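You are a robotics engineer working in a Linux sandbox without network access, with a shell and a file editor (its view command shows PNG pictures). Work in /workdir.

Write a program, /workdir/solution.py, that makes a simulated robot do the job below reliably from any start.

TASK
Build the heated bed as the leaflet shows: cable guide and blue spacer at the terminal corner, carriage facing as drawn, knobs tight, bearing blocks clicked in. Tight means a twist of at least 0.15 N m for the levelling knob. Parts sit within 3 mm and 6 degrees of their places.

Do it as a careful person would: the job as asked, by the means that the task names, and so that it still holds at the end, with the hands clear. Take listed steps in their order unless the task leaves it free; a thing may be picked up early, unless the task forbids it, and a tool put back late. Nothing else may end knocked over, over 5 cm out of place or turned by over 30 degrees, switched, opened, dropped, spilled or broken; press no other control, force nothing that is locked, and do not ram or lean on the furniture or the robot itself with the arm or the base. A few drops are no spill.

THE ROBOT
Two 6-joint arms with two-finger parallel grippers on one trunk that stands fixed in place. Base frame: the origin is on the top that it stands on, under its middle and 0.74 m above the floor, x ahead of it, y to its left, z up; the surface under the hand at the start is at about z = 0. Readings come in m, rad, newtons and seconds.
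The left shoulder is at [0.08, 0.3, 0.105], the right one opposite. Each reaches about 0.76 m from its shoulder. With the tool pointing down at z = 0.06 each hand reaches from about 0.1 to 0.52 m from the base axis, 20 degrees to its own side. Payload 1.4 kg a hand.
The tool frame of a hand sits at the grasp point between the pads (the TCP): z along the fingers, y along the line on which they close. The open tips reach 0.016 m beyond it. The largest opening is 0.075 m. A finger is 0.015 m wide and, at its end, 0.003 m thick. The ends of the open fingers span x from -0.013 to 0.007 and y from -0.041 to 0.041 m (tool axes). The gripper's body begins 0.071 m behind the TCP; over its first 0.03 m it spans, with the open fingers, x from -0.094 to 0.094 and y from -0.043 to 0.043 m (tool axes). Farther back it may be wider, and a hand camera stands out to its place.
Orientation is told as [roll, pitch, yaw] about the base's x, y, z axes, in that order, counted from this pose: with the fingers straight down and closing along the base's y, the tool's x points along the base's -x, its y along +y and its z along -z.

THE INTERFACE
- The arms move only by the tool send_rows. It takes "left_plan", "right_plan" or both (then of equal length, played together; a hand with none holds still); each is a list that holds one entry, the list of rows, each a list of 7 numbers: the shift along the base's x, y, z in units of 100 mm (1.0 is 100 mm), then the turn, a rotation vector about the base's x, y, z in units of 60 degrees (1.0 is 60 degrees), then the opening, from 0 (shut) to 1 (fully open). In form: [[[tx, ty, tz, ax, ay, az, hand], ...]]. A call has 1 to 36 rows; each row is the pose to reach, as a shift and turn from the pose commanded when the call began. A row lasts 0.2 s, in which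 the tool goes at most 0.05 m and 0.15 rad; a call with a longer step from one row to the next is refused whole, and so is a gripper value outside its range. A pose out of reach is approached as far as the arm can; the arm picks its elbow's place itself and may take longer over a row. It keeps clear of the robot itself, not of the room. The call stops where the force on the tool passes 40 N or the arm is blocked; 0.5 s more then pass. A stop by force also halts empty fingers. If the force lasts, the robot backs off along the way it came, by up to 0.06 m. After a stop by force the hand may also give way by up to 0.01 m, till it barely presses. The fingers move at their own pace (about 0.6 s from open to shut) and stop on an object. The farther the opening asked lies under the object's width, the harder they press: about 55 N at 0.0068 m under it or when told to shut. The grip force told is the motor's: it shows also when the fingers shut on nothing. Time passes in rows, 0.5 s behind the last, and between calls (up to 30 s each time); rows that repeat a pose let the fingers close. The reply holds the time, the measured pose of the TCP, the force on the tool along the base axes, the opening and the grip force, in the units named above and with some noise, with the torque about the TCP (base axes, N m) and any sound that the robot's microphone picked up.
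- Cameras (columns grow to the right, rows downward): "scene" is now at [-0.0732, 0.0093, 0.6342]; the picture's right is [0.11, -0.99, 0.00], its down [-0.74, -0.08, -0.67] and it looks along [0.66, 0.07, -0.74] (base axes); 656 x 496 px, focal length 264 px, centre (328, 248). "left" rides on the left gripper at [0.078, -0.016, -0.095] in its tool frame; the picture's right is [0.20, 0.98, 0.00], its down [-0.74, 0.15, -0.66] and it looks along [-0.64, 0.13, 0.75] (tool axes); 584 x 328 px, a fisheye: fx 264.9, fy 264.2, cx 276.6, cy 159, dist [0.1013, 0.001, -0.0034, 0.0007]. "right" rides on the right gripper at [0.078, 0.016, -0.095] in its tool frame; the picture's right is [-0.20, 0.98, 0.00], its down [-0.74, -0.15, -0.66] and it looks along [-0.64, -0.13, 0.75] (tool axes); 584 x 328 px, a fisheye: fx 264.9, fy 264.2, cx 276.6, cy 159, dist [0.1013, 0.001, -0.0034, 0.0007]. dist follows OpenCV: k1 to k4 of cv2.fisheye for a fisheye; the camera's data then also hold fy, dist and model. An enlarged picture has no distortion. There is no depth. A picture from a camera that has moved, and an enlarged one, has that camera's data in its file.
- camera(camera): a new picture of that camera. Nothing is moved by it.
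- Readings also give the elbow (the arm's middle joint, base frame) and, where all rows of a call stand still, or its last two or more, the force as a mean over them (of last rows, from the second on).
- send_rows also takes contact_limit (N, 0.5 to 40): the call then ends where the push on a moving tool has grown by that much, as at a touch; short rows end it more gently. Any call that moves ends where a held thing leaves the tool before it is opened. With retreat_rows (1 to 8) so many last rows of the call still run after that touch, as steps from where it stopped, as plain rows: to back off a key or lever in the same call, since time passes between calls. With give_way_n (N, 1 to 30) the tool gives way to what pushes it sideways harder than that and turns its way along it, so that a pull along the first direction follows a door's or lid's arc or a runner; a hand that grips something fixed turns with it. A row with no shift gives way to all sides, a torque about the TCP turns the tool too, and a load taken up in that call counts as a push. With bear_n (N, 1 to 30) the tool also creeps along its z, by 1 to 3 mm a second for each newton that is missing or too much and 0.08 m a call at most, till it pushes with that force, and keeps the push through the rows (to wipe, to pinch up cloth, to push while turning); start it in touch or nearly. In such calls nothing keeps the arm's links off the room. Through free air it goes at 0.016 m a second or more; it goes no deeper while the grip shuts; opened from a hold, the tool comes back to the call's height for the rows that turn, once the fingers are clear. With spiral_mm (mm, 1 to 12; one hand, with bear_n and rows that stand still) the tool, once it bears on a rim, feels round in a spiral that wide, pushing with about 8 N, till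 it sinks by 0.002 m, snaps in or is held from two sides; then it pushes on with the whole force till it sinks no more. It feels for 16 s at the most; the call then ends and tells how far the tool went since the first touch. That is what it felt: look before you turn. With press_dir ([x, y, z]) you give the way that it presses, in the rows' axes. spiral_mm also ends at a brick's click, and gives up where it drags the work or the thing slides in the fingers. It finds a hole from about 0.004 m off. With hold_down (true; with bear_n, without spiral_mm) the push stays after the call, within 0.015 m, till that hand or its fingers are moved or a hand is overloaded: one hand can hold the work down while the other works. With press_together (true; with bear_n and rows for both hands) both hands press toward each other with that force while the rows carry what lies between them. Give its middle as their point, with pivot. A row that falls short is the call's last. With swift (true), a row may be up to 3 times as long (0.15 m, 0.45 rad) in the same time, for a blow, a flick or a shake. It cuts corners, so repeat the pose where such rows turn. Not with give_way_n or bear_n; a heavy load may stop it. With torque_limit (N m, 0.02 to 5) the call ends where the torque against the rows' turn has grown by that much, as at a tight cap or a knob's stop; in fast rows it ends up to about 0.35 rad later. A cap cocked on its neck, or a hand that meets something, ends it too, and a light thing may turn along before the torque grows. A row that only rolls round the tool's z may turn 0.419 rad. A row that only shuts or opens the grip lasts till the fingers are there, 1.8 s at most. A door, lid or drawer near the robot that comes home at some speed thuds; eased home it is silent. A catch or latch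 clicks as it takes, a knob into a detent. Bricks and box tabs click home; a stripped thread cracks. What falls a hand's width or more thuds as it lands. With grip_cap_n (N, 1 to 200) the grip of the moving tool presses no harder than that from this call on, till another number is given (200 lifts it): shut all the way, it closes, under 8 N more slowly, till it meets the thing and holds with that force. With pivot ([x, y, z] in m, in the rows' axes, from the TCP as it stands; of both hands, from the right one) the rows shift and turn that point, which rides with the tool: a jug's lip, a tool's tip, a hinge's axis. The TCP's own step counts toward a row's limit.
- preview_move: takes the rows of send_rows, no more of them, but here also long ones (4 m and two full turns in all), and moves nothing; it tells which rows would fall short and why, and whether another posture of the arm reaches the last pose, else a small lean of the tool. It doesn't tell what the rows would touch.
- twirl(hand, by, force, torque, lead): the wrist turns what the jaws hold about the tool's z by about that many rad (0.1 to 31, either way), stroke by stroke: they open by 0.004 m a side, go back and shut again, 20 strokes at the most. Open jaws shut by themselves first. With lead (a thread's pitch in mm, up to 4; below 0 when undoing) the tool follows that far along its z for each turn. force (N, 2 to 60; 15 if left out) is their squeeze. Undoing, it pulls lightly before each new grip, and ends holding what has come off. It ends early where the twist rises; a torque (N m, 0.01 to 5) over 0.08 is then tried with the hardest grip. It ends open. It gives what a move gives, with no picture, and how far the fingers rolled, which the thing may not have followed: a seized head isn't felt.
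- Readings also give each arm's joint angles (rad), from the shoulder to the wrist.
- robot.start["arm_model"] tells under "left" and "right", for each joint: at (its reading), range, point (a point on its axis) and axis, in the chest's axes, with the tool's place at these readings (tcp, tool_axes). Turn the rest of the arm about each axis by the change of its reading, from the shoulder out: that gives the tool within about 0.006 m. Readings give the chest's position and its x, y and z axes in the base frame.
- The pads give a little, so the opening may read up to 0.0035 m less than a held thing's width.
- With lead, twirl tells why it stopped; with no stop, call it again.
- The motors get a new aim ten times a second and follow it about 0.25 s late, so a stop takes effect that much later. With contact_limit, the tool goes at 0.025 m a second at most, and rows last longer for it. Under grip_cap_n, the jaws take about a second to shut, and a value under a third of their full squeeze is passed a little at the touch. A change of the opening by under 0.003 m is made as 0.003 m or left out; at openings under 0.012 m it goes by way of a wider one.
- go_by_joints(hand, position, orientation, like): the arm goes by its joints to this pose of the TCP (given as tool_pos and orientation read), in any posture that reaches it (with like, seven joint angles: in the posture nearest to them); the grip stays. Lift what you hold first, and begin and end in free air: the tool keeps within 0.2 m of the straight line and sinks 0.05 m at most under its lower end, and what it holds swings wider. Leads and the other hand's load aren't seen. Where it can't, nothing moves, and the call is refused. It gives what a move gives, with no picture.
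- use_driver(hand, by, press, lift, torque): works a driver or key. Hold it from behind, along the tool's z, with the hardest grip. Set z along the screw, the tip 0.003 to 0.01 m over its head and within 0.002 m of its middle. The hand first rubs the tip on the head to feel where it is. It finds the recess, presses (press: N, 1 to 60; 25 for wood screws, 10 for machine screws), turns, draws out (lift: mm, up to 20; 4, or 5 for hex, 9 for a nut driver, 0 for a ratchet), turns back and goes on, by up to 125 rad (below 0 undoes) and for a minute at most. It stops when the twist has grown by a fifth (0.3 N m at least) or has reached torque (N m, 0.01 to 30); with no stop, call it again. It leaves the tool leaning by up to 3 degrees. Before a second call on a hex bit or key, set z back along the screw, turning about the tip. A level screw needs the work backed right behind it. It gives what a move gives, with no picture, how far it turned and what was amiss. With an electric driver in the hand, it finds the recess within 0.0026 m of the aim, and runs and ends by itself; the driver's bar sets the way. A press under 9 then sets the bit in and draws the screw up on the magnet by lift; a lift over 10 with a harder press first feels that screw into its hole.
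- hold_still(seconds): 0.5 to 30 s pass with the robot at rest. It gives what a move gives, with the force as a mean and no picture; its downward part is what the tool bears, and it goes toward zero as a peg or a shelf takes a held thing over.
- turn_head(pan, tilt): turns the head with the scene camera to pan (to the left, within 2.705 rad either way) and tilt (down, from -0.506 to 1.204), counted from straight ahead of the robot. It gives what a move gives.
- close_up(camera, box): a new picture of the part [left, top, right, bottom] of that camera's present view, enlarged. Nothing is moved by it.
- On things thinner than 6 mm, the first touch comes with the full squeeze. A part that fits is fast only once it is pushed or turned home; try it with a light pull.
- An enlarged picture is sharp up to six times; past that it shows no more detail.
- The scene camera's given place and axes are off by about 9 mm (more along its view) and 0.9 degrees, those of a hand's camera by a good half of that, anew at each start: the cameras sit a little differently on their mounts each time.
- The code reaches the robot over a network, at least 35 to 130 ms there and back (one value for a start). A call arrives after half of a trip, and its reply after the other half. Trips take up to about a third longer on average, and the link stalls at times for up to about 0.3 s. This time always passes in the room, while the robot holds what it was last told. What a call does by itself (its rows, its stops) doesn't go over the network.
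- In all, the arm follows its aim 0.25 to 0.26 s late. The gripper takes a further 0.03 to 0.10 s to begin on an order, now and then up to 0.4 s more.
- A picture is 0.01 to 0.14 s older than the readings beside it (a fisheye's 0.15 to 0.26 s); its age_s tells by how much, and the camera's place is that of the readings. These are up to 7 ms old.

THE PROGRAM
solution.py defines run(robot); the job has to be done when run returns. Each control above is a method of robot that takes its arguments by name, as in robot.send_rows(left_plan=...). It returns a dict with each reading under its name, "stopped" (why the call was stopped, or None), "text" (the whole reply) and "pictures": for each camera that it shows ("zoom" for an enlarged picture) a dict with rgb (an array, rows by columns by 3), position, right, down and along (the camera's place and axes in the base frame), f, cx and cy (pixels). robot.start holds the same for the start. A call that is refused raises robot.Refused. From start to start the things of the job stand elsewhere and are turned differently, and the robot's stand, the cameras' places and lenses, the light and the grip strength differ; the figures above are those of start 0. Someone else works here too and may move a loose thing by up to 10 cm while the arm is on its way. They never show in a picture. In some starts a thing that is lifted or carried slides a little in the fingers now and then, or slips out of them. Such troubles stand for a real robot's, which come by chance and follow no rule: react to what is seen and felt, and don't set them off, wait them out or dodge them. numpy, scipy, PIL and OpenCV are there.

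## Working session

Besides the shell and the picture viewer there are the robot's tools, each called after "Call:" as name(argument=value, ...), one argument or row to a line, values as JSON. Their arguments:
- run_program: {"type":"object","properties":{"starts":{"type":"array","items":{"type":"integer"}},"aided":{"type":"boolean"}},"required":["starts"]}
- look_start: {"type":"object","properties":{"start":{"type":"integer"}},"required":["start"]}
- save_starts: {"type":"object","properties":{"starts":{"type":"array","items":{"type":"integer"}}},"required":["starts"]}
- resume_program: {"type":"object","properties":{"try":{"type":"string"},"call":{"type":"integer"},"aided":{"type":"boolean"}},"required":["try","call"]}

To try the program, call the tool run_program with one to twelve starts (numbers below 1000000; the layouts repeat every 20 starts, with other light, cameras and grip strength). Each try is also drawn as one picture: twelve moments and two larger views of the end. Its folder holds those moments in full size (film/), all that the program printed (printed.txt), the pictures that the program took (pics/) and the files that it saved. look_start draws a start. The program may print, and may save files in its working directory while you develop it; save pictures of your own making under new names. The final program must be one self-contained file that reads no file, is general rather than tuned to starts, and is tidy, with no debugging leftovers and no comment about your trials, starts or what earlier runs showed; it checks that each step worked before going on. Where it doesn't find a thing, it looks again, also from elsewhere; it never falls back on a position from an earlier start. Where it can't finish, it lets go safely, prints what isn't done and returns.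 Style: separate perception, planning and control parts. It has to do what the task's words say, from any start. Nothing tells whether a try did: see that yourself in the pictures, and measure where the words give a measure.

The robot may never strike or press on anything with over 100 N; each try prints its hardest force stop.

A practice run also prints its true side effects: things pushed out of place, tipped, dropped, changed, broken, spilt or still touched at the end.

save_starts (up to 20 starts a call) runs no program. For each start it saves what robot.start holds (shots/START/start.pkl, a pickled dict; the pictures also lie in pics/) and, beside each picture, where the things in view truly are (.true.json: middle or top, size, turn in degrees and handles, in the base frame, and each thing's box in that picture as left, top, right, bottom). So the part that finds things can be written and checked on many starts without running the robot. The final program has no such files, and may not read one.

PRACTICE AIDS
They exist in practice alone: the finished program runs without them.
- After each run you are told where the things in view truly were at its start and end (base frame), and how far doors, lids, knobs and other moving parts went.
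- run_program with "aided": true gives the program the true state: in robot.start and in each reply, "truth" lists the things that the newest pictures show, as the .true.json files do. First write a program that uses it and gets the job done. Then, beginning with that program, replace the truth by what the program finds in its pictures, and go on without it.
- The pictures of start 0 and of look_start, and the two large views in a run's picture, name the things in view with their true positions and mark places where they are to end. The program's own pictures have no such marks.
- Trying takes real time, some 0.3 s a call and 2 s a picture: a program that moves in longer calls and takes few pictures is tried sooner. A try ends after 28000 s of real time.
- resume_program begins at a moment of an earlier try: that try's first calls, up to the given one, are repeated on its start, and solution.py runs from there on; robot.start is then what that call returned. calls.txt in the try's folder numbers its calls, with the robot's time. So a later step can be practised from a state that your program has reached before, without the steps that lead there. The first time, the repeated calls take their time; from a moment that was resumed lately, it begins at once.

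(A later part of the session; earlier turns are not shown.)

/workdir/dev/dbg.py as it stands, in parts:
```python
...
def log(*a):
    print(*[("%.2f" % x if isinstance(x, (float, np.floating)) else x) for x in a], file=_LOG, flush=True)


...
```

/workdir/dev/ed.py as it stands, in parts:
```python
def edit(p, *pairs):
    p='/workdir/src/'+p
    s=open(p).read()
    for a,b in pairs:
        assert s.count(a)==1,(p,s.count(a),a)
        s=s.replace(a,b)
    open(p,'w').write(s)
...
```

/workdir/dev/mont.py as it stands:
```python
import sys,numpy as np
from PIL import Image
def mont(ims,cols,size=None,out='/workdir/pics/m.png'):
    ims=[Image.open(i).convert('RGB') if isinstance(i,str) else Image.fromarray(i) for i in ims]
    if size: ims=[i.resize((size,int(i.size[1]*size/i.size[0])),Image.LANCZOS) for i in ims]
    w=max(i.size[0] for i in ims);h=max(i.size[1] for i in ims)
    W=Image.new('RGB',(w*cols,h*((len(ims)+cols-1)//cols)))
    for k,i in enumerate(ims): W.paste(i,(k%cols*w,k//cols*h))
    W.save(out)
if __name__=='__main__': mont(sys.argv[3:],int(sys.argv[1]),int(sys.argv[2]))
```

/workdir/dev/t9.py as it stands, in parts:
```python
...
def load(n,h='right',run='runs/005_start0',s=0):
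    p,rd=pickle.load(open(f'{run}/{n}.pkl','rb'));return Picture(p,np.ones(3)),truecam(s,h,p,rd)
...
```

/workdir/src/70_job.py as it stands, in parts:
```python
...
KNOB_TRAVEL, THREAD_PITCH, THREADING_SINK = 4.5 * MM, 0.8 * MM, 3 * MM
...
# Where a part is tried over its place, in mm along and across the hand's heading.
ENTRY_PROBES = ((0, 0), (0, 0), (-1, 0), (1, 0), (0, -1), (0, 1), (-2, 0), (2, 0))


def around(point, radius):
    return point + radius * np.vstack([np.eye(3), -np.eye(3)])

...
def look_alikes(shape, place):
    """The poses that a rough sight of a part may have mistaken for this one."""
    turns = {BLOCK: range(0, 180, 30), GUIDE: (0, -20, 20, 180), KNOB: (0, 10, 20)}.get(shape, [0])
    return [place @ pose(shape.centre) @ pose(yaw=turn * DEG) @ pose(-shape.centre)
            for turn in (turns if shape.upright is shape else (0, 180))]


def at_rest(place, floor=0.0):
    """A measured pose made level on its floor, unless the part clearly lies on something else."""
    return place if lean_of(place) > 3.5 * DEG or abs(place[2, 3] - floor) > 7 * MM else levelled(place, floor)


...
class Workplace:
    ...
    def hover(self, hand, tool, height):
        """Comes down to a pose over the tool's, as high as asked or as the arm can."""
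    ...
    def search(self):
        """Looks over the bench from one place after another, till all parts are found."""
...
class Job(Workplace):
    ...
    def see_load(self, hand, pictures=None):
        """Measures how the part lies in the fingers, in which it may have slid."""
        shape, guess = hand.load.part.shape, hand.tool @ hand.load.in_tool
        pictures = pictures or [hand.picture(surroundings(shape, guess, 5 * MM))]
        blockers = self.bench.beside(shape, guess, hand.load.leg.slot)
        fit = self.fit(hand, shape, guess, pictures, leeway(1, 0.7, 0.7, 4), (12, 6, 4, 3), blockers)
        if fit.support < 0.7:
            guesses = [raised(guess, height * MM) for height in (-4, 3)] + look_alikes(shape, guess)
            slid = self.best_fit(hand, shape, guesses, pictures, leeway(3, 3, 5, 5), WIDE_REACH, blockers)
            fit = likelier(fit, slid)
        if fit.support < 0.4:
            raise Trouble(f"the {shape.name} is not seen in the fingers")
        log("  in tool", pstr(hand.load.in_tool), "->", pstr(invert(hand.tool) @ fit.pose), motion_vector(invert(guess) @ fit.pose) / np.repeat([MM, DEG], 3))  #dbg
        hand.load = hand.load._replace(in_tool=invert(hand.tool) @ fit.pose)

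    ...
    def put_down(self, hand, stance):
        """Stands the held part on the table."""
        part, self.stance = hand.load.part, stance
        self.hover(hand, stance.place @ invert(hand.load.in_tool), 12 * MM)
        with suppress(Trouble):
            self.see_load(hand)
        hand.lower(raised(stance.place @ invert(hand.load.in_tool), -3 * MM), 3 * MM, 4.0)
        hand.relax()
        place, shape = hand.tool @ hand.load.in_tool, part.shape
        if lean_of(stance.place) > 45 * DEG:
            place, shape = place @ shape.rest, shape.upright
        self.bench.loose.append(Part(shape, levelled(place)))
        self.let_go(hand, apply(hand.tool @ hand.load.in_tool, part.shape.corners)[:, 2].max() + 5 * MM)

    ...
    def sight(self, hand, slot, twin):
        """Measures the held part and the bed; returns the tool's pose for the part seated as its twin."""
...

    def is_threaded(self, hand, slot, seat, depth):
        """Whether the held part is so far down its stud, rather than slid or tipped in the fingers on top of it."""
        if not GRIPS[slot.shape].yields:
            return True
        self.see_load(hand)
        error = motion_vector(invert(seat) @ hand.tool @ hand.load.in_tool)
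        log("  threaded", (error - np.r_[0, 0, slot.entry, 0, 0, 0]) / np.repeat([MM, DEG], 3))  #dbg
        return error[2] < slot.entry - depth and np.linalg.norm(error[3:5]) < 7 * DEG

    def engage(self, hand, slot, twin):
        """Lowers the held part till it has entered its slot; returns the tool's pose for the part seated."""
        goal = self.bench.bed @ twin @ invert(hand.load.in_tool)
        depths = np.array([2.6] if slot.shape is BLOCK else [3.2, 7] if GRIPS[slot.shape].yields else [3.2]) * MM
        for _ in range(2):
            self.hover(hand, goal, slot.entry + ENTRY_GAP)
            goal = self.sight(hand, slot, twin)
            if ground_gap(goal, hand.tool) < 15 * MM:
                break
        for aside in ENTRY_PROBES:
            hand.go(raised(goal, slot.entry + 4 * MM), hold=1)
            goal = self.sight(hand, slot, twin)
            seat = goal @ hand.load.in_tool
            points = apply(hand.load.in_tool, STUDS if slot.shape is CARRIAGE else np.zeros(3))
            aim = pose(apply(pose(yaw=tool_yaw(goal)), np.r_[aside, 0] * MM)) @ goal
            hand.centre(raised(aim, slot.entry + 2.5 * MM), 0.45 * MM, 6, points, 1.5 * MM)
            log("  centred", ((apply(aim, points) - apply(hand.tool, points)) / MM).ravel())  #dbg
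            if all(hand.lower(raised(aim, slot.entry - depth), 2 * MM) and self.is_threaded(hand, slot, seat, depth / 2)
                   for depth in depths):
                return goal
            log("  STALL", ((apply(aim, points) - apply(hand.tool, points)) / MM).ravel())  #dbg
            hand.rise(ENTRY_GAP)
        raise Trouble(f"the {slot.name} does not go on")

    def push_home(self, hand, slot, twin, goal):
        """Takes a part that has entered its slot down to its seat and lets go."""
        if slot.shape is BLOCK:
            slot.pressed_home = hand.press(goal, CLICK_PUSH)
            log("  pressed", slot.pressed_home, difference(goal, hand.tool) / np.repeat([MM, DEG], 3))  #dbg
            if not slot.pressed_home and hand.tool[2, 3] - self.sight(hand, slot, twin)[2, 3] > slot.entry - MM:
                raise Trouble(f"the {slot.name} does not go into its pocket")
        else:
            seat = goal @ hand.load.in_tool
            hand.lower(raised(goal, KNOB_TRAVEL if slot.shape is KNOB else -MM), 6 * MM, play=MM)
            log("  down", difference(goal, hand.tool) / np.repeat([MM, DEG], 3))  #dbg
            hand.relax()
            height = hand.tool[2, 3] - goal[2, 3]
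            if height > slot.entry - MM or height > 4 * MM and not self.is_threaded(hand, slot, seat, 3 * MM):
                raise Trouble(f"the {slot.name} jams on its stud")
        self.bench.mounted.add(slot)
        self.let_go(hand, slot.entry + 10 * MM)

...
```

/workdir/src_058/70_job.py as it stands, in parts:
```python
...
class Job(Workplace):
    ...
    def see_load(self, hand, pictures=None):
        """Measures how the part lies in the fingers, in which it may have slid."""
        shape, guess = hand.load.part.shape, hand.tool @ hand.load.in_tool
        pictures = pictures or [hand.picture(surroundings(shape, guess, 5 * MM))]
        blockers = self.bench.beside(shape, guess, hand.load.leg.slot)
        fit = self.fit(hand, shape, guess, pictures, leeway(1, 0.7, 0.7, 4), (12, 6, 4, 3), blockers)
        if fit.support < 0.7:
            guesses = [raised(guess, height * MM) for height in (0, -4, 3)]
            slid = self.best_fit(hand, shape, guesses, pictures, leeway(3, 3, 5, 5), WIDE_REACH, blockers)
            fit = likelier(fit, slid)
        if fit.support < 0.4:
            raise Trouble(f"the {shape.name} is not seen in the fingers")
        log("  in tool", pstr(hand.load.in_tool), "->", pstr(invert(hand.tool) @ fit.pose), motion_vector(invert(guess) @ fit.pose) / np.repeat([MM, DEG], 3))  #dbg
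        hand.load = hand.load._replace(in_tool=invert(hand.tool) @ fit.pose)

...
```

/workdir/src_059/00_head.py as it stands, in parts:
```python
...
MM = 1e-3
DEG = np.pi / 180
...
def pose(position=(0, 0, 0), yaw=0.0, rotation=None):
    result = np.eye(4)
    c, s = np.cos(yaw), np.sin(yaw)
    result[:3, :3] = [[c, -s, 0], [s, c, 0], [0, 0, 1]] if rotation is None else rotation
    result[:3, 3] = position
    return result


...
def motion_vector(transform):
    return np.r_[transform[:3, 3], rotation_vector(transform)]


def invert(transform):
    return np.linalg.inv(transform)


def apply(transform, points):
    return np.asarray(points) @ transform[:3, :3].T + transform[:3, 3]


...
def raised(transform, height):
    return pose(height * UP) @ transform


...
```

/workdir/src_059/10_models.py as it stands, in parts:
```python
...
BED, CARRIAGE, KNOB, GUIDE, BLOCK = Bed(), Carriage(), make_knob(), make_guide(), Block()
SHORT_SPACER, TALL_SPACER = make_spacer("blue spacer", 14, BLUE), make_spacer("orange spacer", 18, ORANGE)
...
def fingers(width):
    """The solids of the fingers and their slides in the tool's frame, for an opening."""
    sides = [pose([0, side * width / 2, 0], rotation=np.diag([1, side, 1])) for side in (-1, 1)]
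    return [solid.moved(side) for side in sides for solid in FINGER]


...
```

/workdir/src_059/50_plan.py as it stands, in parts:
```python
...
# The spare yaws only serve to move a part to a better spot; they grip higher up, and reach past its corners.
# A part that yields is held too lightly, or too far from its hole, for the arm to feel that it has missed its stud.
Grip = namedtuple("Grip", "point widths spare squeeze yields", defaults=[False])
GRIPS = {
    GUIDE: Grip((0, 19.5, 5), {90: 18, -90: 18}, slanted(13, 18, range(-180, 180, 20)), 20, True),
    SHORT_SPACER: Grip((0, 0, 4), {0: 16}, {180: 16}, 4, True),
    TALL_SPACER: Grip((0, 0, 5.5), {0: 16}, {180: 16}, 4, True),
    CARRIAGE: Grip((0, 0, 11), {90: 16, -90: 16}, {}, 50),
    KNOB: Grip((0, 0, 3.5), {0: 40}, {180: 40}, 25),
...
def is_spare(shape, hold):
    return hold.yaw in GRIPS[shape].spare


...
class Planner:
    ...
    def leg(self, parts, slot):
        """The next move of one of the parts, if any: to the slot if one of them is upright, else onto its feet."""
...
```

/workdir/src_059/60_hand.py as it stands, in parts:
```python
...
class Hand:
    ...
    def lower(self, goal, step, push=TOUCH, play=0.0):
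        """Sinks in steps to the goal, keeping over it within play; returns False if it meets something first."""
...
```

```bash
cd /workdir; sed -n 1,251p src/10_models.py
```

```text
# ----------------------------------------------------------------------------
# Models
# ----------------------------------------------------------------------------

def paint(hue, spread, saturation, sheen=None):
    """A test that gives 1 for colours of this hue (in degrees) and saturation, else 0.

    A bright face that mirrors the light is paler; for it, the saturation sheen is enough.
    """
    def likeness(rgb):
        red, green, blue = rgb[..., 0], rgb[..., 1], rgb[..., 2]
        top = np.maximum(np.maximum(red, green), blue)
        chroma = top - np.minimum(np.minimum(red, green), blue)
        strength = chroma / (top + 4)
        angle = np.arctan2(3 ** 0.5 * (green - blue), 2 * red - green - blue) / DEG
        strong = ramp(strength, saturation - 0.07, saturation + 0.07) * ramp(chroma, 5, 10)
        if sheen:
            strong = np.maximum(strong, ramp(strength, sheen - 0.03, sheen + 0.03) * ramp(top, 80, 110))
        return strong * ramp(spread - abs(wrap(angle - hue, 360)), -3, 3)
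    return likeness


RED, ORANGE, YELLOW = paint(-2, 13, 0.33, 0.13), paint(17, 11, 0.47, 0.24), paint(46, 14, 0.52)
GREEN, BLUE = paint(133, 51, 0.3, 0.12), paint(222, 25, 0.47, 0.2)


def warmth(rgb):
    return (rgb[..., 0] - rgb[..., 2]) / (rgb.max(-1) + 4)


def brightening(inner, outer):
    return np.log((outer.mean(-1) + 8) / (inner.mean(-1) + 8))


def darker(inner, outer):
    return ramp(brightening(inner, outer), 0.2, 0.6)


def black_inside(inner, outer):
    return darker(inner, outer) * ramp(inner.mean(-1), 85, 65)


def black_on_table(inner, outer):
    return black_inside(inner, outer) * ramp(warmth(outer), 0.05, 0.12)


def grey_on_black(inner, outer):
    return black_inside(outer, inner) * ramp(warmth(inner), 0.2, 0.12)


def grey_on_other(inner, outer):
    on_table = ramp(warmth(outer) - warmth(inner), 0.08, 0.18) * ramp(inner.mean(-1), 35, 55)
    return np.maximum(on_table, grey_on_black(inner, outer))


def stripe(inner, outer):
    return ramp(brightening(outer, inner), 0.04, 0.12) * ramp(inner.mean(-1), 95, 75)


class Shape:
    """A kind of part: its exact and rough solids, its colour and the turn after which it looks the same."""

    def __init__(self, name, solids, rough, colour=None, period=2 * np.pi, hole=None, fillers=()):
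        self.name, self.colour, self.period, self.hole = name, colour, period, hole
        self.solids, self.rough, self.fillers = solids, rough, list(fillers)
        self.corners = np.vstack([solid.corners for solid in self.solids])
        self.hull = Solid(self.corners)
        self.centre = (self.corners.min(0) + self.corners.max(0)) / 2
        self.height = self.corners[:, 2].max()
        self.radius = np.linalg.norm(self.corners - self.centre, axis=1).max()
        self.upright, self.rest = self, np.eye(4)

    def step(self, eye, f):
        """The spacing of edge samples that comes to some four pixels."""
        return 4 * np.linalg.norm(eye - self.centre) / f

    def outline(self, eye, f, reach):
        """The edges seen from the eye, in groups of samples, colour test and weight."""
        def leaves(inner, outer):
            return self.colour(inner) * (1 - self.colour(outer))

        step = self.step(eye, f)
        rim = silhouette(self.solids, eye, step, self.fillers)
        # Seen at a grazing angle, a top face may shine too pale for its colour to be told.
        grazing = eye[2] - self.height < 0.4 * np.linalg.norm(eye[:2])
        groups = [(rim[rim[:, 2] < self.height - MM] if grazing else rim, leaves, 1.0)]
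        if self.hole and reach < self.hole[0] * 4 / step and eye[2] > self.hole[1]:
            radius, height, test = self.hole
            groups.append((unhidden(circle_edges(height * UP, radius, step), self.solids[1:], eye, -MM), test, 0.5))
        return groups


STUD_PITCH, STUD_TOP, BED_TOP = 85 * MM, 34 * MM, 4 * MM
STUDS = np.array([(-1, 1, 0), (1, 1, 0), (1, -1, 0), (-1, -1, 0)]) * STUD_PITCH
POCKETS = np.array([(-36, 24, 3), (-36, -24, 3), (36, 0, 3)]) * MM
POCKET_DEPTH = 6 * MM


class Bed(Shape):
    """The bed as it lies; the first stud is the one at the terminal corner."""

    def __init__(self):
        self.studs = [cylinder(2.5, 4, 34, 0.9, stud[:2] / MM, 12) for stud in STUDS]
        self.raised = [box(-62, 62, -62, 62, 4, 9.5), box(-63, -29, 92, 111, 4, 16)]
        body = [box(-110, 110, -110, 110, 0, 4)] + self.raised
        super().__init__("heated bed", body + self.studs, body + [box(-2.5, 2.5, -2.5, 2.5, 4, 34).moved(pose(stud))
                                                                  for stud in STUDS])
        step = 2.5 * MM
        self.decal = np.vstack(rectangle_edges(*np.array([-108, 108, -108, 108, 4]) * MM, step, 3 * MM))
        self.pad = np.vstack(rectangle_edges(*np.array([-62, 62, -62, 62, 7]) * MM, 2 * step, 4 * MM))
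        sides = rectangle_edges(*np.array([-97.2, -72.9, 72.9, 108, 4]) * MM, step / 2, 2 * MM)
        self.patch = np.vstack([sides[0], sides[1], sides[3]])
        lines = [(2.537 + 5.21 * k + 1.32 * side, side) for k in range(-20, 20) for side in (-1, 1)]
        stripes = np.vstack([line_edges((-0.1, y * MM, BED_TOP), (0.1, y * MM, BED_TOP), (0, side, 0), 8 * MM)
                             for y, side in lines])
        x, y = stripes[:, 0] / MM, stripes[:, 1] / MM
        printed = ((abs(x) < 57) & (abs(y) > 84)) | ((x < -70) & (y > 70))
        self.stripes = stripes[~printed & (np.maximum(abs(x), abs(y)) > 66)]

    def outline(self, eye, f, reach):
        def flat(edges):
            return unhidden(edges, self.raised + self.studs, eye, MM)

        groups = [(flat(self.decal), black_on_table if reach > 8 else black_inside, 1.0)]
        if reach > 5:
            return groups + [(self.pad, grey_on_black, 0.5)]
        sights = self.stripes[:, :3] - eye
        widths = 2.6 * MM * f * np.hypot(sights[:, 0], sights[:, 2]) / (sights ** 2).sum(1)
        shafts = np.vstack([stud.rim(eye, 1.5 * MM) for stud in self.studs])
        shafts = shafts[(abs(shafts[:, 5]) > 0.99) & (np.linalg.norm(shafts[:, :3] - eye, axis=1) < f * 0.5 * MM)]
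        return groups + [(flat(self.patch), grey_on_black, 1.0), (shafts, grey_on_black, 0.5),
                         (flat(self.stripes[widths > reach + 1]), stripe, 0.5)]


class Carriage(Shape):
    def __init__(self):
        self.plate = [box(-54.45, 54.45, -49.5, 49.5, 0, 3)]
        for stud in STUDS:
            self.plate.append(box(50, 120, -8.55, 8.55, 0, 3).moved(pose(yaw=np.arctan2(stud[1], stud[0]))))
            self.plate.append(cylinder(11.35, 0, 3, at=stud[:2] / MM, sides=24))
        self.clamp = box(-7.6, 7.6, -21.7, 21.7, 2.4, 28, 0.6)
        self.frames = [box(-14.3, 14.3, -19.3, 19.3, 0, 6).moved(pose(pocket)) for pocket in POCKETS]
        arms = [box(-132, 132, -10, 10, 0, 3).moved(pose(yaw=side * 45 * DEG)) for side in (-1, 1)]
        super().__init__("carriage", self.plate + self.frames + [self.clamp],
                         self.plate[:1] + arms + self.frames + [box(-8, 8, -22, 22, 3, 28)])

    def outline(self, eye, f, reach):
        step, black = self.step(eye, f), self.frames + [self.clamp]
        groups = [(unhidden(silhouette(self.plate, eye, 1.5 * step), black, eye, 0.3 * MM), grey_on_other, 1.0),
                  (silhouette(black, eye, step), black_inside, 1.0)]
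        if reach * step / 4 > 3 * MM:
            return groups
        insides = []
        for x, y, z in POCKETS:
            floor, rim = (rectangle_edges(x - a, x + a, y - b, y + b, z + h, step, 4 * MM)
                          for a, b, h in np.array([(11.4, 16.3, 0), (11.85, 16.75, 5.9)]) * MM)
            insides += [low if (eye - low[0, :3]) @ low[0, 6:] < 0 else high for low, high in zip(floor, rim)]
        return groups + [(unhidden(np.vstack(insides), [self.clamp], eye, 0.5 * MM), grey_on_black, 1.0)]


def brass_on_red(inner, outer):
    return (1 - RED(inner)) * RED(outer)


def make_knob():
    lobe = prism([(19.88, 0), (19.64, 1.57), (19.64, -1.57), (17.6, 3.07), (17.6, -3.07)], 0, 13)
    return Shape("knob", [lobe.moved(pose(yaw=k * 30 * DEG)) for k in range(12)], [cylinder(20.4, 0, 13, sides=12)],
                 RED, 30 * DEG, (5.2 * MM, 13 * MM, brass_on_red), [cylinder(18.3, 0, 13, sides=24)])


def make_guide():
    prongs = [box(3 * side, 9 * side, 13, 26, 3, 17, 0.8) for side in (-1, 1)]
    solids = [cylinder(9, 0, 4.2, 0.8), box(-8, 8, 0, 15, 0, 4.2, 0.8), box(-9, 9, 13, 26, 0, 8, 0.8)] + prongs
    return Shape("cable guide", solids, [box(-9, 9, -9, 13, 0, 4.2), box(-9, 9, 13, 26, 0, 17)], GREEN)


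def make_spacer(name, height, colour):
    return Shape(name, [cylinder(8, 0, height, 0.6)], [cylinder(8.3, 0, height, sides=10)], colour, 0.0,
                 (2.93 * MM, (height - 0.6) * MM, darker))


def yellow_crease(inner, outer):
    return YELLOW(inner) * YELLOW(outer) * ramp(abs(brightening(inner, outer)), 0.03, 0.1)


class Block(Shape):
    def __init__(self):
        section = ((10.3, 0), (11, 0.7), (11, 21), (7, 26))
        corners = [(x * side, y, z) for x, z in section for side in (-1, 1) for y in (-16, 16)]
        solids = [Solid(np.array(corners) * MM)]
        super().__init__("bearing block", solids, solids, YELLOW, np.pi)
        self.creases = np.vstack([line_edges(*np.array([(x * side, y, z) for y in (-13, 13)]) * MM, (side, 0, 1), MM)
                                  for x, z in section[-2:] for side in (-1, 1)])

    def outline(self, eye, f, reach):
        """The silhouette, and the creases within it, which tell how the block leans."""
        inside = self.creases[self.hull.hides(eye, self.creases[:, :3], -0.5 * MM, True)]
        creases = unhidden(inside, self.solids, eye, -0.3 * MM)
        return super().outline(eye, f, reach) + [(creases, yellow_crease, 1.0)] * (reach < 13)


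class Tipped(Shape):
    """A shape that has fallen over: turned by a yaw, and then by an angle about y.

    rest is the pose of the upright shape in this one's frame, whose origin is under the point to be gripped (mm).
    """

    def __init__(self, shape, yaw, angle, point=None):
        rest = turned([0, angle * DEG, 0]) @ pose(yaw=yaw * DEG)
        rest = rest @ pose(-shape.centre if point is None else -np.array(point) * MM)
        self.waist = -apply(rest, shape.corners)[:, 2].min()
        rest = raised(rest, self.waist)
        super().__init__("tipped " + shape.name, placed(shape.solids, rest), placed(shape.rough, rest), shape.colour,
                         2 * np.pi if shape.period else np.pi, fillers=placed(shape.fillers, rest))
        self.upright, self.rest = shape, rest


BED, CARRIAGE, KNOB, GUIDE, BLOCK = Bed(), Carriage(), make_knob(), make_guide(), Block()
SHORT_SPACER, TALL_SPACER = make_spacer("blue spacer", 14, BLUE), make_spacer("orange spacer", 18, ORANGE)
SMALL_SHAPES = (KNOB, BLOCK, GUIDE, TALL_SPACER, SHORT_SPACER)
TIPPED_SHAPES = (Tipped(TALL_SPACER, 0, 90), Tipped(SHORT_SPACER, 0, 90),
                 Tipped(KNOB, 0, 90), Tipped(KNOB, 10, 90), Tipped(KNOB, 20, 90),
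                 Tipped(BLOCK, 0, 90), Tipped(BLOCK, 90, 90), Tipped(BLOCK, 0, 180),
                 Tipped(GUIDE, -90, 90, (0, 17, 5)), Tipped(GUIDE, 90, 150, (0, 17, 6)),
                 Tipped(GUIDE, 0, 90, (0, 8.5, 2)), Tipped(GUIDE, 180, 90, (0, 8.5, 2)))
SMALL_KINDS = [[shape] + [lying for lying in TIPPED_SHAPES if lying.upright is shape] for shape in SMALL_SHAPES]

# A sheet of 420 by 297 mm that leans back from the middle of its lower edge.
LEAFLET = Solid(np.array([(x, y, z) for x, z in ((0, 0), (193, 0), (135, 265)) for y in (-210, 210)]) * MM)

FINGER_TIP = 16 * MM
# Cross-sections of a finger from its tip back: z, least x, greatest x and thickness, in mm in the tool's frame.
FINGER_SECTIONS = ((16, -5, 6, 3), (0, -20, 6.5, 6), (-20, -37, 6.5, 14), (-35, -50, 6.5, 22), (-55, -90, 6.5, 28))
FINGER = [Solid(np.array([(x, y, z) for z, x0, x1, thickness in pair for x in (x0, x1) for y in (0, thickness)]) * MM)
          for pair in zip(FINGER_SECTIONS, FINGER_SECTIONS[1:])]
FINGER.append(box(-98, 12, 0, 29, -74, -52))
WRIST = [box(-98, 12, -46, 46, -100, -52), box(-80, -8, -36, 36, -220, -95)]
CAMERA_CASE = box(-20, 20, -18, 18, -32, 4)


def fingers(width):
    """The solids of the fingers and their slides in the tool's frame, for an opening."""
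    sides = [pose([0, side * width / 2, 0], rotation=np.diag([1, side, 1])) for side in (-1, 1)]
    return [solid.moved(side) for side in sides for solid in FINGER]


# An arm's turret and the camera's mast.  Close to them, the robot's own guard has the last word.
TURRET = [cylinder(48, 40, 200, sides=12), cylinder(40, 0, 40, sides=12), box(-37, 37, -101, 101, 0, 6)]
MAST = [cylinder(52, 0, 60, sides=12), box(-100, 42, -42, 42, 0, 600)]
```

```bash
cd /workdir; sed -n 118,182p src/30_find.py; cat src/20_fit.py | sed -n 60,174p
```

```text
    return place if share > 0.4 else None


def match_blob(picture, camera, shape, blob, unknown, floor):
    """The pose on a floor in which a shape's silhouette overlaps a blob of pixels best."""
    rows, columns = np.nonzero(blob)
    middle = np.array([columns.mean(), rows.mean()])
    to_camera = invert(camera)
    span = int(1.5 * shape.radius * picture.f / apply(to_camera, picture.ground_point(camera, middle, 0.01))[2]) + 4
    window = picture.window(middle, span)
    blob, known, corner = blob[window.area], ~unknown[window.area], window.corner
    best = Sighting(shape, None, 0.0)
    for yaw in np.arange(0, shape.period or DEG, 15 * DEG):
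        stance = pose(floor * UP, yaw)
        centre, aim = apply(stance, shape.centre), middle.copy()
        for _ in range(3):
            place = pose(picture.ground_point(camera, aim, centre[2]) - centre) @ stance
            whole = window.cover(placed(shape.fillers + shape.solids, to_camera @ place)) > 0
            rows, columns = np.nonzero(whole & known)
            if len(rows) < 0.45 * whole.sum() or not len(rows):
                break
            overlap = (whole & blob).sum() / ((whole & known) | blob).sum()
            if overlap > best.overlap:
                best = Sighting(shape, place, overlap)
            aim += middle - corner - [columns.mean(), rows.mean()]
    return best


def coloured(picture, shape):
    """The pixels of a shape's colour, and the gaps between them that are too dark to have any."""
    mask = shape.colour(picture.rgb) > 0.5
    bridged = cv2.morphologyEx(mask.astype(np.uint8), cv2.MORPH_CLOSE, np.ones((13, 13), np.uint8))
    return mask | (bridged > 0) & (picture.rgb.max(-1) < 24)


def find_small_parts(picture, camera, blockers, floor_under, kinds=SMALL_KINDS):
    """Sightings of small parts; each kind is a list of the shapes in which one may lie, the likeliest first.

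    floor_under(shape, eye, sight) gives the height of what a part rests on that
    is seen along a sight line (a function of height), or None where none can be.
    """
    unknown = cv2.dilate(picture.cover(blockers), np.ones((5, 5), np.uint8)) > 0
    sightings = []
    for kind in kinds:
        shape = kind[0].upright
        mask = (coloured(picture, shape) & ~unknown).astype(np.uint8)
        count, labels, boxes, middles = cv2.connectedComponentsWithStats(mask)
        for label in range(1, count):
            sight = partial(picture.ground_point, camera, middles[label])
            radius = shape.radius * picture.f / np.linalg.norm(sight(shape.centre[2]) - camera[:3, 3])
            if radius < 4 or boxes[label, cv2.CC_STAT_AREA] < 0.3 * radius ** 2:
                continue
            floor = floor_under(shape, camera[:3, 3], sight)
            if floor is None:
                continue
            blob = np.zeros(mask.shape, np.uint8)
            contours = cv2.findContours((labels == label).astype(np.uint8), cv2.RETR_EXTERNAL, cv2.CHAIN_APPROX_SIMPLE)
            blob = cv2.drawContours(blob, contours[0], -1, 1, cv2.FILLED) > 0
            for lying in kind:
                sighting = match_blob(picture, camera, lying, blob, unknown, floor)
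                if sighting.overlap > (0.5 if lying is shape else 0.65):
                    sightings.append(sighting)
                    unknown = unknown | blob
                    break
    return sightings
        return part

    def cover(self, solids):
        """The mask of the pixels that solids of the camera's frame cover."""
        mask = np.zeros(self.rgb.shape[:2], np.uint8)
        for solid in solids:
            if solid.corners[:, 2].max() > 0.01:
                outline = cv2.convexHull(np.clip(self.pixels(solid.corners), -3e4, 3e4).astype(np.float32))
                outline -= 0.6 * unit(outline - outline.mean(0))
                cv2.fillConvexPoly(mask, (outline * 16).round().astype(np.int32), 1, cv2.LINE_8, 4)
        return mask


def find_edges(picture, pixels, normals, reach, test):
    """Searches along each normal for the colour step that passes the test.

    Returns the offsets in pixels and whether such a step was found.
    """
    depth = 3 if reach < 9 else 6
    steps = np.arange(-reach - depth, reach + depth + 1.0)
    line = pixels[:, None] + steps[None, :, None] * normals[:, None]
    aside = normals[:, None, ::-1] * [1, -1]
    profile = sum(picture.colours(line + k * aside) for k in (-1, 0, 1)) / 3

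    def mean(shifts):
        return sum(profile[:, depth + k:depth + k + 2 * reach + 1] for k in shifts) / len(shifts)

    inner, outer = mean(range(-depth, -1)), mean(range(2, depth + 1))
    passed = test(inner, outer)
    contrast = np.maximum(((mean([1]) - mean([-1])) * unit(outer - inner)).sum(-1), 0)
    offsets = steps[depth:-depth]
    best = np.argmax(passed * np.sqrt(contrast) * np.exp(-0.5 * (offsets / reach) ** 2), axis=1)
    rows = np.arange(len(best))
    window = profile[rows[:, None], best[:, None] + depth + np.arange(-3, 4)]
    rise = np.maximum(np.diff(np.einsum("nkc,nc->nk", window, (outer - inner)[rows, best])), 0)
    weight = np.maximum(rise - 0.3 * rise.max(1, keepdims=True), 0)
    fine = weight @ np.arange(-2.5, 3) / (weight.sum(1) + 1e-9)
    return offsets[best] + fine, (passed[rows, best] > 0.35) & (contrast[rows, best] > 3)


def match_edges(picture, guess, outline, blockers, reach):
    """Pairs the visible edge samples of a model with edges in the picture.

    Each row holds the model's point, the pixel found, the edge's normal and a
    weight, which is nought where nothing was found.
    """
    back = invert(guess)
    eye, blockers = back[:3, 3], placed(blockers, back)
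    rows = [np.zeros((0, 8))]
    for edges, test, weight in outline(eye, picture.f, reach):
        edges = unhidden(edges[picture.shows(apply(guess, edges[:, :3]))], blockers, eye, MM)
        if not len(edges):
            continue
        pixels = picture.pixels(apply(guess, edges[:, :3]))
        along, out = (picture.pixels(apply(guess, edges[:, :3] + 0.1 * MM * unit(edges[:, k:k + 3]))) - pixels
                      for k in (3, 6))
        normals = unit(along[:, ::-1] * [1, -1])
        normals *= np.where((normals * out).sum(1) < 0, -1, 1)[:, None]
        offsets, found = find_edges(picture, pixels, normals, reach, test)
        rows.append(np.c_[edges[:, :3], pixels + offsets[:, None] * normals, normals, weight * found])
    return np.vstack(rows)


def fit_pose(pictures, guess, outline, blockers, leeway, reaches):
    """Fits a model's pose in the camera's frame to pictures taken from one place.

    leeway holds the standard deviations of the guess along and about the
    model's axes; reaches are the search ranges of the rounds, in pixels.
    """
    current = guess
    stiffness = np.diag(1 / np.square(leeway))
    for reach in reaches:
        matches = [match_edges(picture, current, outline, blockers, reach) for picture in pictures]
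        focal = np.concatenate([np.full(len(m), p.f) for m, p in zip(matches, pictures)])
        sights = np.vstack([(m[:, 3:5] - p.middle) / p.f for m, p in zip(matches, pictures)])
        matches = np.vstack(matches)
        points, normals, weights = matches[:, :3], matches[:, 5:7], matches[:, 7]
        if np.count_nonzero(weights) < 12:
            return Fit(guess, 0.0, 0, np.diag(np.square(leeway)))
        scale = max(0.6, reach / 3)
        # Neighbouring samples err alike, so together they count as some hundred independent ones.
        share = min(1.0, 150 / weights.sum()) / (0.6 * scale) ** 2
        for width in (3 * scale, 2 * scale, scale, scale):
            seen = apply(current, points)
            flat = seen[:, :2] / seen[:, 2:]
            errors = focal * ((flat - sights) * normals).sum(1)
            pull = (focal / seen[:, 2])[:, None] * np.c_[normals, -(normals * flat).sum(1)] @ current[:3, :3]
            jacobian = np.c_[pull, np.cross(points, pull)]
            trust = share * weights / (1 + (errors / width) ** 2) ** 2
            normal = jacobian.T @ (jacobian * trust[:, None]) + stiffness
            gradient = jacobian.T @ (trust * errors) + stiffness @ motion_vector(invert(guess) @ current)
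            current = current @ motion(-np.linalg.solve(normal, gradient))
    good = (weights > 0) & (abs(errors) < np.maximum(1.2, 0.3 * MM * focal / seen[:, 2]))
    return Fit(current, good.mean(), int(good.sum()), np.linalg.inv(normal))


def leeway(shift, height, lean, turn):
    """Standard deviations of a guessed pose, given in mm and degrees."""
    return np.array([shift * MM, shift * MM, height * MM, lean * DEG, lean * DEG, turn * DEG])


def likelier(plain, odd):
    """Of two fits the plain one, unless the odd one is clearly the better."""
    return odd if odd.support > plain.support + 0.1 else plain


def fisheye_box(lens, points):
    """The square part of a hand camera's picture that holds the points of its frame."""
    aside = np.linalg.norm(points[:, :2], axis=1) + 1e-9
    angle = np.arctan2(aside, points[:, 2])
    bent = angle * (1 + sum(k * angle ** (2 * n + 2) for n, k in enumerate(lens["dist"])))
    pixels = points[:, :2] * (bent / aside)[:, None] * [lens["f"], lens["fy"]] + [lens["cx"], lens["cy"]]
    half = np.clip(np.ptp(pixels, axis=0).max() / 2 + 12, 45, 160)
    middle = np.clip((pixels.min(0) + pixels.max(0)) / 2, half, np.array([584, 328]) - half)
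    return [int(round(value)) for value in np.r_[middle - half, middle + half]]
```

```bash
cd /workdir; cat dev/t23.py; cat dev/lib.py; cat dev/dropper.py; grep -c "left the tool" runs/05[5689]*/log.txt | grep -v ":0"
```

```text
"""t23.py RUNS: replays Job.measure on the recorded examinations"""
from lib import *
from PIL import Image
from types import SimpleNamespace as NS
log=lambda *a:None
import lib; lib.log=log
def exams(run):
    d=glob.glob('/workdir/runs/%s*'%run)[0];index=[(j,json.load(open(j))) for j in sorted(glob.glob(d+'/pics/*zoom.json'))]
    keys=np.array([[m['f'],m['cx'],m['cy'],*m['position']] for j,m in index]);f=open(d+'/fits.pkl','rb');last=None
    while True:
        try: r=pickle.load(f)
        except EOFError: return
        if r['shape']=='heated bed' or abs(r['leeway'][0]-.004)>1e-9: continue
        ks=[np.argmin(abs(keys-p).sum(1)) for p in r['pics']]
        if ks[-1]==last: continue
        last=ks[-1]
        r['P']=[Picture(dict(index[k][1],rgb=np.array(Image.open(index[k][0][:-4]+'png').convert('RGB'))),r['gains']) for k in ks]
        yield r
class J(Job):
    def __init__(s): pass
    def fit(s,hand,shape,guess,pictures,leeway,reaches,blockers=()):
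        leeway = leeway * [1, 1, 1, 1, 1, 1 if shape.period else 0.001]
        f=fit_pose(pictures,invert(hand.camera)@guess,shape.outline,s.bl,leeway,reaches);s.n+=1
        return f._replace(pose=hand.camera@f.pose)
n=0;sup=[]
for run in sys.argv[1:]:
    for r in exams(run):
        j=J();j.n=0;j.bl=[Solid(c) for c in r['blockers']];j.bench=NS(beside=lambda *a:[],is_mounted=lambda *a:False)
        hand=NS(camera=r['camera'],picture=lambda *a:r['P'][-1],own_solids=lambda:j.bl[:10])
        place=r['camera']@r['guess'];sh=SHAPES[r['shape']]
        shape,fit=j.measure(hand,Part(sh,place),place,r['P'][0])
        floor=0 if sh is CARRIAGE else place[2,3]
        rest=at_rest(fit.pose,floor);n+=1;sup.append(fit.support)
        if shape is not sh or rest is fit.pose or fit.support<.7: print(run,r['tag'],sh.name,'->',shape.name,pstr(place),pstr(fit.pose),'%.2f'%fit.support,'FREE' if rest is fit.pose else '',j.n)
print(n,np.percentile(sup,[0,5,25,50]))
import sys,glob,pickle,json,time
sys.path.insert(0,'/workdir/dev')
from mont import mont
for _f in sorted(glob.glob('/workdir/src/*.py')): exec(compile(open(_f).read(),_f,'exec'))
np.set_printoptions(precision=2,suppress=True,linewidth=170)
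def startof(s): return pickle.load(open(f'/workdir/shots/{s}/start.pkl','rb'))
def truthof(s): return json.load(open(f'/workdir/shots/{s}/pics/000_scene.true.json'))['things']
def readtool(rd,h): return pose(rd[h+'_tool_pos'],rotation=Rotation.from_euler('xyz',rd[h+'_orientation']).as_matrix()@FINGERS_DOWN)
def armof(st,h): return Arm(st['arm_model'][h],np.array(st['chest position']),invert(readtool(st,h))@camera_pose(st['pictures'][h]))
def overlay(pic,T,outline,blockers=(),reach=3,im=None):
    im=pic.rgb.clip(0,255).astype('u1').copy() if im is None else im
    m=match_edges(pic,T,outline,list(blockers),reach)
    for r in m:
        u=pic.pixels(apply(T,r[:3]));e=abs((u-r[3:5])@r[5:7])
        cv2.circle(im,tuple(u.round().astype(int)),1,(0,255,0) if r[7]>0 and e<1.2 else (255,0,255),-1)
    return im

for _k, _s in enumerate(TIPPED_SHAPES): _s.name = "t%d %s" % (_k, _s.upright.name)
SHAPES={s.name:s for s in (BED,CARRIAGE)+SMALL_SHAPES+TIPPED_SHAPES}
def pstr(T): return "[%.1f %.1f %.1f | %.1f %.1f]" % (*(T[:3, 3] / MM), yaw_of(T) / DEG, lean_of(T) / DEG)
def fits_of(run,shape=None,tags=None):
    """recorded fits of a run, ready to be replayed"""
    from PIL import Image
    d=glob.glob('/workdir/runs/%s*'%run)[0];index=[(j,json.load(open(j))) for j in sorted(glob.glob(d+'/pics/*zoom.json'))]
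    keys=np.array([[m['f'],m['cx'],m['cy'],*m['position']] for j,m in index]);f=open(d+'/fits.pkl','rb')
    while True:
        try: r=pickle.load(f)
        except EOFError: return
        if shape and r['shape']!=shape or tags and r['tag'] not in tags: continue
        ks=[np.argmin(abs(keys-p).sum(1)) for p in r['pics']]
        r['pictures']=[Picture(dict(index[k][1],rgb=np.array(Image.open(index[k][0][:-4]+'png').convert('RGB'))),r['gains']) for k in ks]
        r['blockers']=[Solid(c) for c in r['blockers']];r['shape']=SHAPES[r['shape']]
        yield r
def refit(r,**kw):
    r=dict(r,**kw);return fit_pose(r['pictures'],r['guess'],r['shape'].outline,r['blockers'],r['leeway'],r['reaches'])
def rawof(run,tag):
    """the raw zoom picture (balanced) behind a debug picture"""
    from PIL import Image
    d=glob.glob('/workdir/runs/%s*'%run)[0];a=np.array(Image.open(glob.glob(d+'/d%03d_*'%tag)[0])).astype('f4')
    best=None
    for j in sorted(glob.glob(d+'/pics/*zoom.png')):
        im=Image.open(j)
        if im.size!=a.shape[1::-1]: continue
        b=np.array(im.convert('RGB')).astype('f4');g=a.mean((0,1))/b.mean((0,1));e=abs(a[::4,::4]-b[::4,::4]*g).mean()
        if best is None or e<best[0]: best=(e,j,g,b)
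        if e<1.5: break
    return Picture(dict(json.load(open(best[1][:-3]+'json')),rgb=best[3]),best[2])
def planner_of(run,ck):
    d0=glob.glob('/workdir/runs/%s*'%run)[0];d=pickle.load(open(d0+'/ck_%s.pkl'%ck,'rb'));st=pickle.load(open(d0+'/ck_start.pkl','rb'))
    b=Bench();b.bed,b.leaflet=d['bed'],d['leaflet'];b.loose=[Part(SHAPES[n],p) for n,p in d['loose']]
    b.mounted={s for t in b.steps for s in t if s.name in d['mounted']}
    arms=[armof(st,h) for h in ('right','left')]
    for a,e in zip(arms,d['hands']): a.set_errors(e['errors'])
    return Planner(b,arms,lambda a,p:True)
def sstr(P,s): return '%s y%d t%d m%.2f'%('RL'[P.arms.index(s.hold.arm)],s.hold.yaw,round(s.hold.tilt/DEG),s.merit)


_DROP = dict(count=0, rng=None)
_send = Hand.send


def _dropping_send(self, aims, **options):
    """practice only: lets a carried part fall somewhere on its way"""
    if _DROP["rng"] is None:
        _DROP["rng"] = np.random.default_rng(int(abs(self.reply["right_tool_pos"][1]) * 1e4) + int(self.reply["time"] * 10))
    rng = _DROP["rng"]
    if self.load and self.opening == 0 and len(aims) >= 6 and _DROP["count"] < 5 and rng.random() < 0.33:
        _DROP["count"] += 1
        k = int(rng.integers(3, len(aims) + 1)) if rng.random() < 0.5 else int(rng.integers(max(3, len(aims) - 5), len(aims) + 1))
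        plan = self.rows(aims[:k])
        for row in plan[self.side + "_plan"][0][-2:]:
            row[6] = min(1.0, (self.width + 8 * MM) / FULL_OPENING)
        self.note(self.robot.send_rows(**plan))
        self.aim = aims[k - 1]
        log("EMULATED DROP", self.load.part.shape.name, "row", k, "of", len(aims), pstr(self.tool @ self.load.in_tool))
        self.opening = min(FULL_OPENING, self.width + 2 * MM)
        _send(self, [self.aim])
        self.opening = 0.0
        _send(self, [self.aim])
        self.aim = self.motors
        return "the held thing left the tool"
    return _send(self, aims, **options)


Hand.send = _dropping_send
runs/055_start171/log.txt:6
runs/055_start173/log.txt:5
runs/055_start177/log.txt:3
runs/055_start186/log.txt:5
runs/055_start187/log.txt:2
runs/055_start188/log.txt:5
runs/055_start189/log.txt:4
runs/055_start193/log.txt:5
runs/055_start199/log.txt:5
runs/056_start207/log.txt:2
runs/056_start210/log.txt:3
runs/059_start226/log.txt:2
runs/059_start227/log.txt:2
```

```bash
cd /workdir/dev; cat > /tmp/e91.py <<'E'
from ed import *
edit('50_plan.py',
("""# A part that yields is held too lightly, or too far from its hole, for the arm to feel that it has missed its stud.
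Grip = namedtuple("Grip", "point widths spare squeeze yields", defaults=[False])
""","""Grip = namedtuple("Grip", "point widths spare squeeze")
"""),
("range(-180, 180, 20)), 20, True),","range(-180, 180, 20)), 20),"),
("Grip((0, 0, 4), {0: 16}, {180: 16}, 4, True)","Grip((0, 0, 4), {0: 16}, {180: 16}, 4)"),
("Grip((0, 0, 5.5), {0: 16}, {180: 16}, 4, True)","Grip((0, 0, 5.5), {0: 16}, {180: 16}, 4)"))
edit('70_job.py',
("""ENTRY_PROBES = (""","""ENTRY_PROBES = ("""),
("""(0, 1), (-2, 0), (2, 0))
""","""(0, 1), (-2, 0), (2, 0))
# The depths (mm) that a part has to reach, one after the other, to count as having entered its place.
ENTRY_DEPTHS = {GUIDE: (3.2, 7), SHORT_SPACER: (3.2, 7), TALL_SPACER: (3.2, 7), CARRIAGE: (3.2,), KNOB: (4.5,),
                BLOCK: (2.6,)}
"""),
("""            guesses = [raised(guess, height * MM) for height in (-4, 3)] + look_alikes(shape, guess)
""","""            guesses = [raised(guess, height * MM) for height in (0, -4, 3)]
            if is_spare(shape, hand.load.leg.take.hold):
                guesses += [guess @ pose(yaw=turn * DEG) for turn in (-40, -20, 20, 40)]
"""),
("""        \"\"\"Stands the held part on the table.\"\"\"
        part, self.stance = hand.load.part, stance
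        self.hover(hand, stance.place @ invert(hand.load.in_tool), 12 * MM)
        with suppress(Trouble):
            self.see_load(hand)
        hand.lower(raised(stance.place @ invert(hand.load.in_tool), -3 * MM), 3 * MM, 4.0)
""","""        \"\"\"Stands the held part on the table, however it has come to lie in the fingers.\"\"\"
        def goal():
            landing = at_rest(stance.tool @ hand.load.in_tool)
            return raised(landing, -apply(landing, part.shape.corners)[:, 2].min()) @ invert(hand.load.in_tool)

        part, self.stance = hand.load.part, stance
        self.hover(hand, goal(), 12 * MM)
        with suppress(Trouble):
            self.see_load(hand)
        hand.lower(raised(goal(), -3 * MM), 3 * MM, 4.0)
"""),
("""    def is_threaded(self, hand, slot, seat, depth):
        \"\"\"Whether the held part is so far down its stud, rather than slid or tipped in the fingers on top of it.\"\"\"
        if not GRIPS[slot.shape].yields:
            return True
        self.see_load(hand)
        error = motion_vector(invert(seat) @ hand.tool @ hand.load.in_tool)
        log("  threaded", (error""","""    def is_threaded(self, hand, slot, twin, depth):
        \"\"\"Whether a small part is seen so far down its stud; on top of it, the part or the arm may have yielded.\"\"\"
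        if slot.shape in (CARRIAGE, BLOCK):
            return True
        seat = self.sight(hand, slot, twin) @ hand.load.in_tool
        error = motion_vector(invert(seat) @ hand.tool @ hand.load.in_tool)
        log("  threaded", slot.name, depth / MM, (error"""),
("""        depths = np.array([2.6] if slot.shape is BLOCK else [3.2, 7] if GRIPS[slot.shape].yields else [3.2]) * MM
""",""),
("""            seat = goal @ hand.load.in_tool
            points = apply(""","""            points = apply("""),
("""self.is_threaded(hand, slot, seat, depth / 2)
                   for depth in depths):""","""self.is_threaded(hand, slot, twin, depth / 2)
                   for depth in np.array(ENTRY_DEPTHS[slot.shape]) * MM):"""),
("""            seat = goal @ hand.load.in_tool
            hand.lower(raised(goal, KNOB_TRAVEL if slot.shape is KNOB else -MM), 6 * MM, play=MM)
""","""            rest = KNOB_TRAVEL if slot.shape is KNOB else -MM
            hand.lower(raised(goal, rest), 6 * MM, play=MM)
"""),
("height > 4 * MM and not self.is_threaded(hand, slot, seat, 3 * MM)","height > rest + 5 * MM and not self.is_threaded(hand, slot, twin, 3 * MM)"),
)
E
PYTHONPATH=$PYTHONPATH:. python3 /tmp/e91.py; cd ..; grep -n "yields" -r src; grep -h "threaded" runs/059*/log.txt | python3 -c "
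import sys,re,numpy as np
a=np.array([re.search(r'\[(.*)\]',l)[1].split() for l in sys.stdin],float);print(len(a));print(np.histogram(a[:,2],np.arange(-12,4)))"; grep -h "fit knob" runs/058_start218/log.txt | tail -12 | cut -c1-150
```

```text
128
(array([ 0,  0,  3,  9, 18, 32,  9, 11, 19, 24,  1,  1,  1,  0,  0]), array([-12, -11, -10,  -9,  -8,  -7,  -6,  -5,  -4,  -3,  -2,  -1,   0,
         1,   2,   3]))
  fit knob ['d376'] [537.7 160.7 0.0 | 4.1 0.6] -> [536.0 161.3 0.9 | 22.8 12.8] 0.14 30 [0.24 0.06 0.14]
  fit knob ['d377'] [542.2 160.8 0.0 | 0.0 0.0] -> [528.0 152.7 8.2 | 23.1 19.5] 0.12 30 [0.71 0.24 0.33]
  fit knob ['d388'] [543.5 153.5 0.0 | 0.0 0.0] -> [535.7 153.0 4.7 | -2.1 0.1] 0.10 21 [0.32 0.2  0.27]
  fit knob ['d389'] [543.5 153.5 0.0 | 10.0 0.0] -> [526.7 145.9 12.4 | 21.8 1.0] 0.20 49 [0.1  0.02 0.07]
  fit knob ['d390'] [543.5 153.5 0.0 | 20.0 0.0] -> [526.8 145.9 12.3 | 21.8 0.9] 0.20 48 [0.12 0.03 0.08]
  fit knob ['d391'] [526.7 145.9 12.4 | 21.8 1.0] -> [521.7 145.5 15.9 | 36.8 11.1] 0.19 48 [0.16 0.07 0.12]
  fit knob ['d392'] [543.5 153.5 0.0 | 0.0 0.0] -> [531.8 152.6 5.8 | 8.2 13.5] 0.11 24 [0.47 0.13 0.2 ]
  fit knob ['d393'] [544.7 153.9 0.0 | 0.0 0.0] -> [544.7 157.8 -1.9 | 3.3 0.2] 0.11 22 [0.2  0.12 0.2 ]
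  fit knob ['d394'] [544.7 153.9 0.0 | 10.0 0.0] -> [526.0 146.0 14.3 | 11.1 0.9] 0.18 45 [0.11 0.02 0.09]
  fit knob ['d395'] [544.7 153.9 0.0 | 20.0 0.0] -> [541.9 153.0 0.5 | 23.1 0.0] 0.06 13 [0.42 0.05 0.31]
  fit knob ['d396'] [526.0 146.0 14.3 | 11.1 0.9] -> [525.1 145.8 13.7 | 16.4 16.2] 0.26 57 [0.15 0.02 0.08]
  fit knob ['d397'] [544.7 153.9 0.0 | 0.0 0.0] -> [534.4 151.3 7.3 | 7.2 9.6] 0.11 25 [0.3  0.13 0.19]
```

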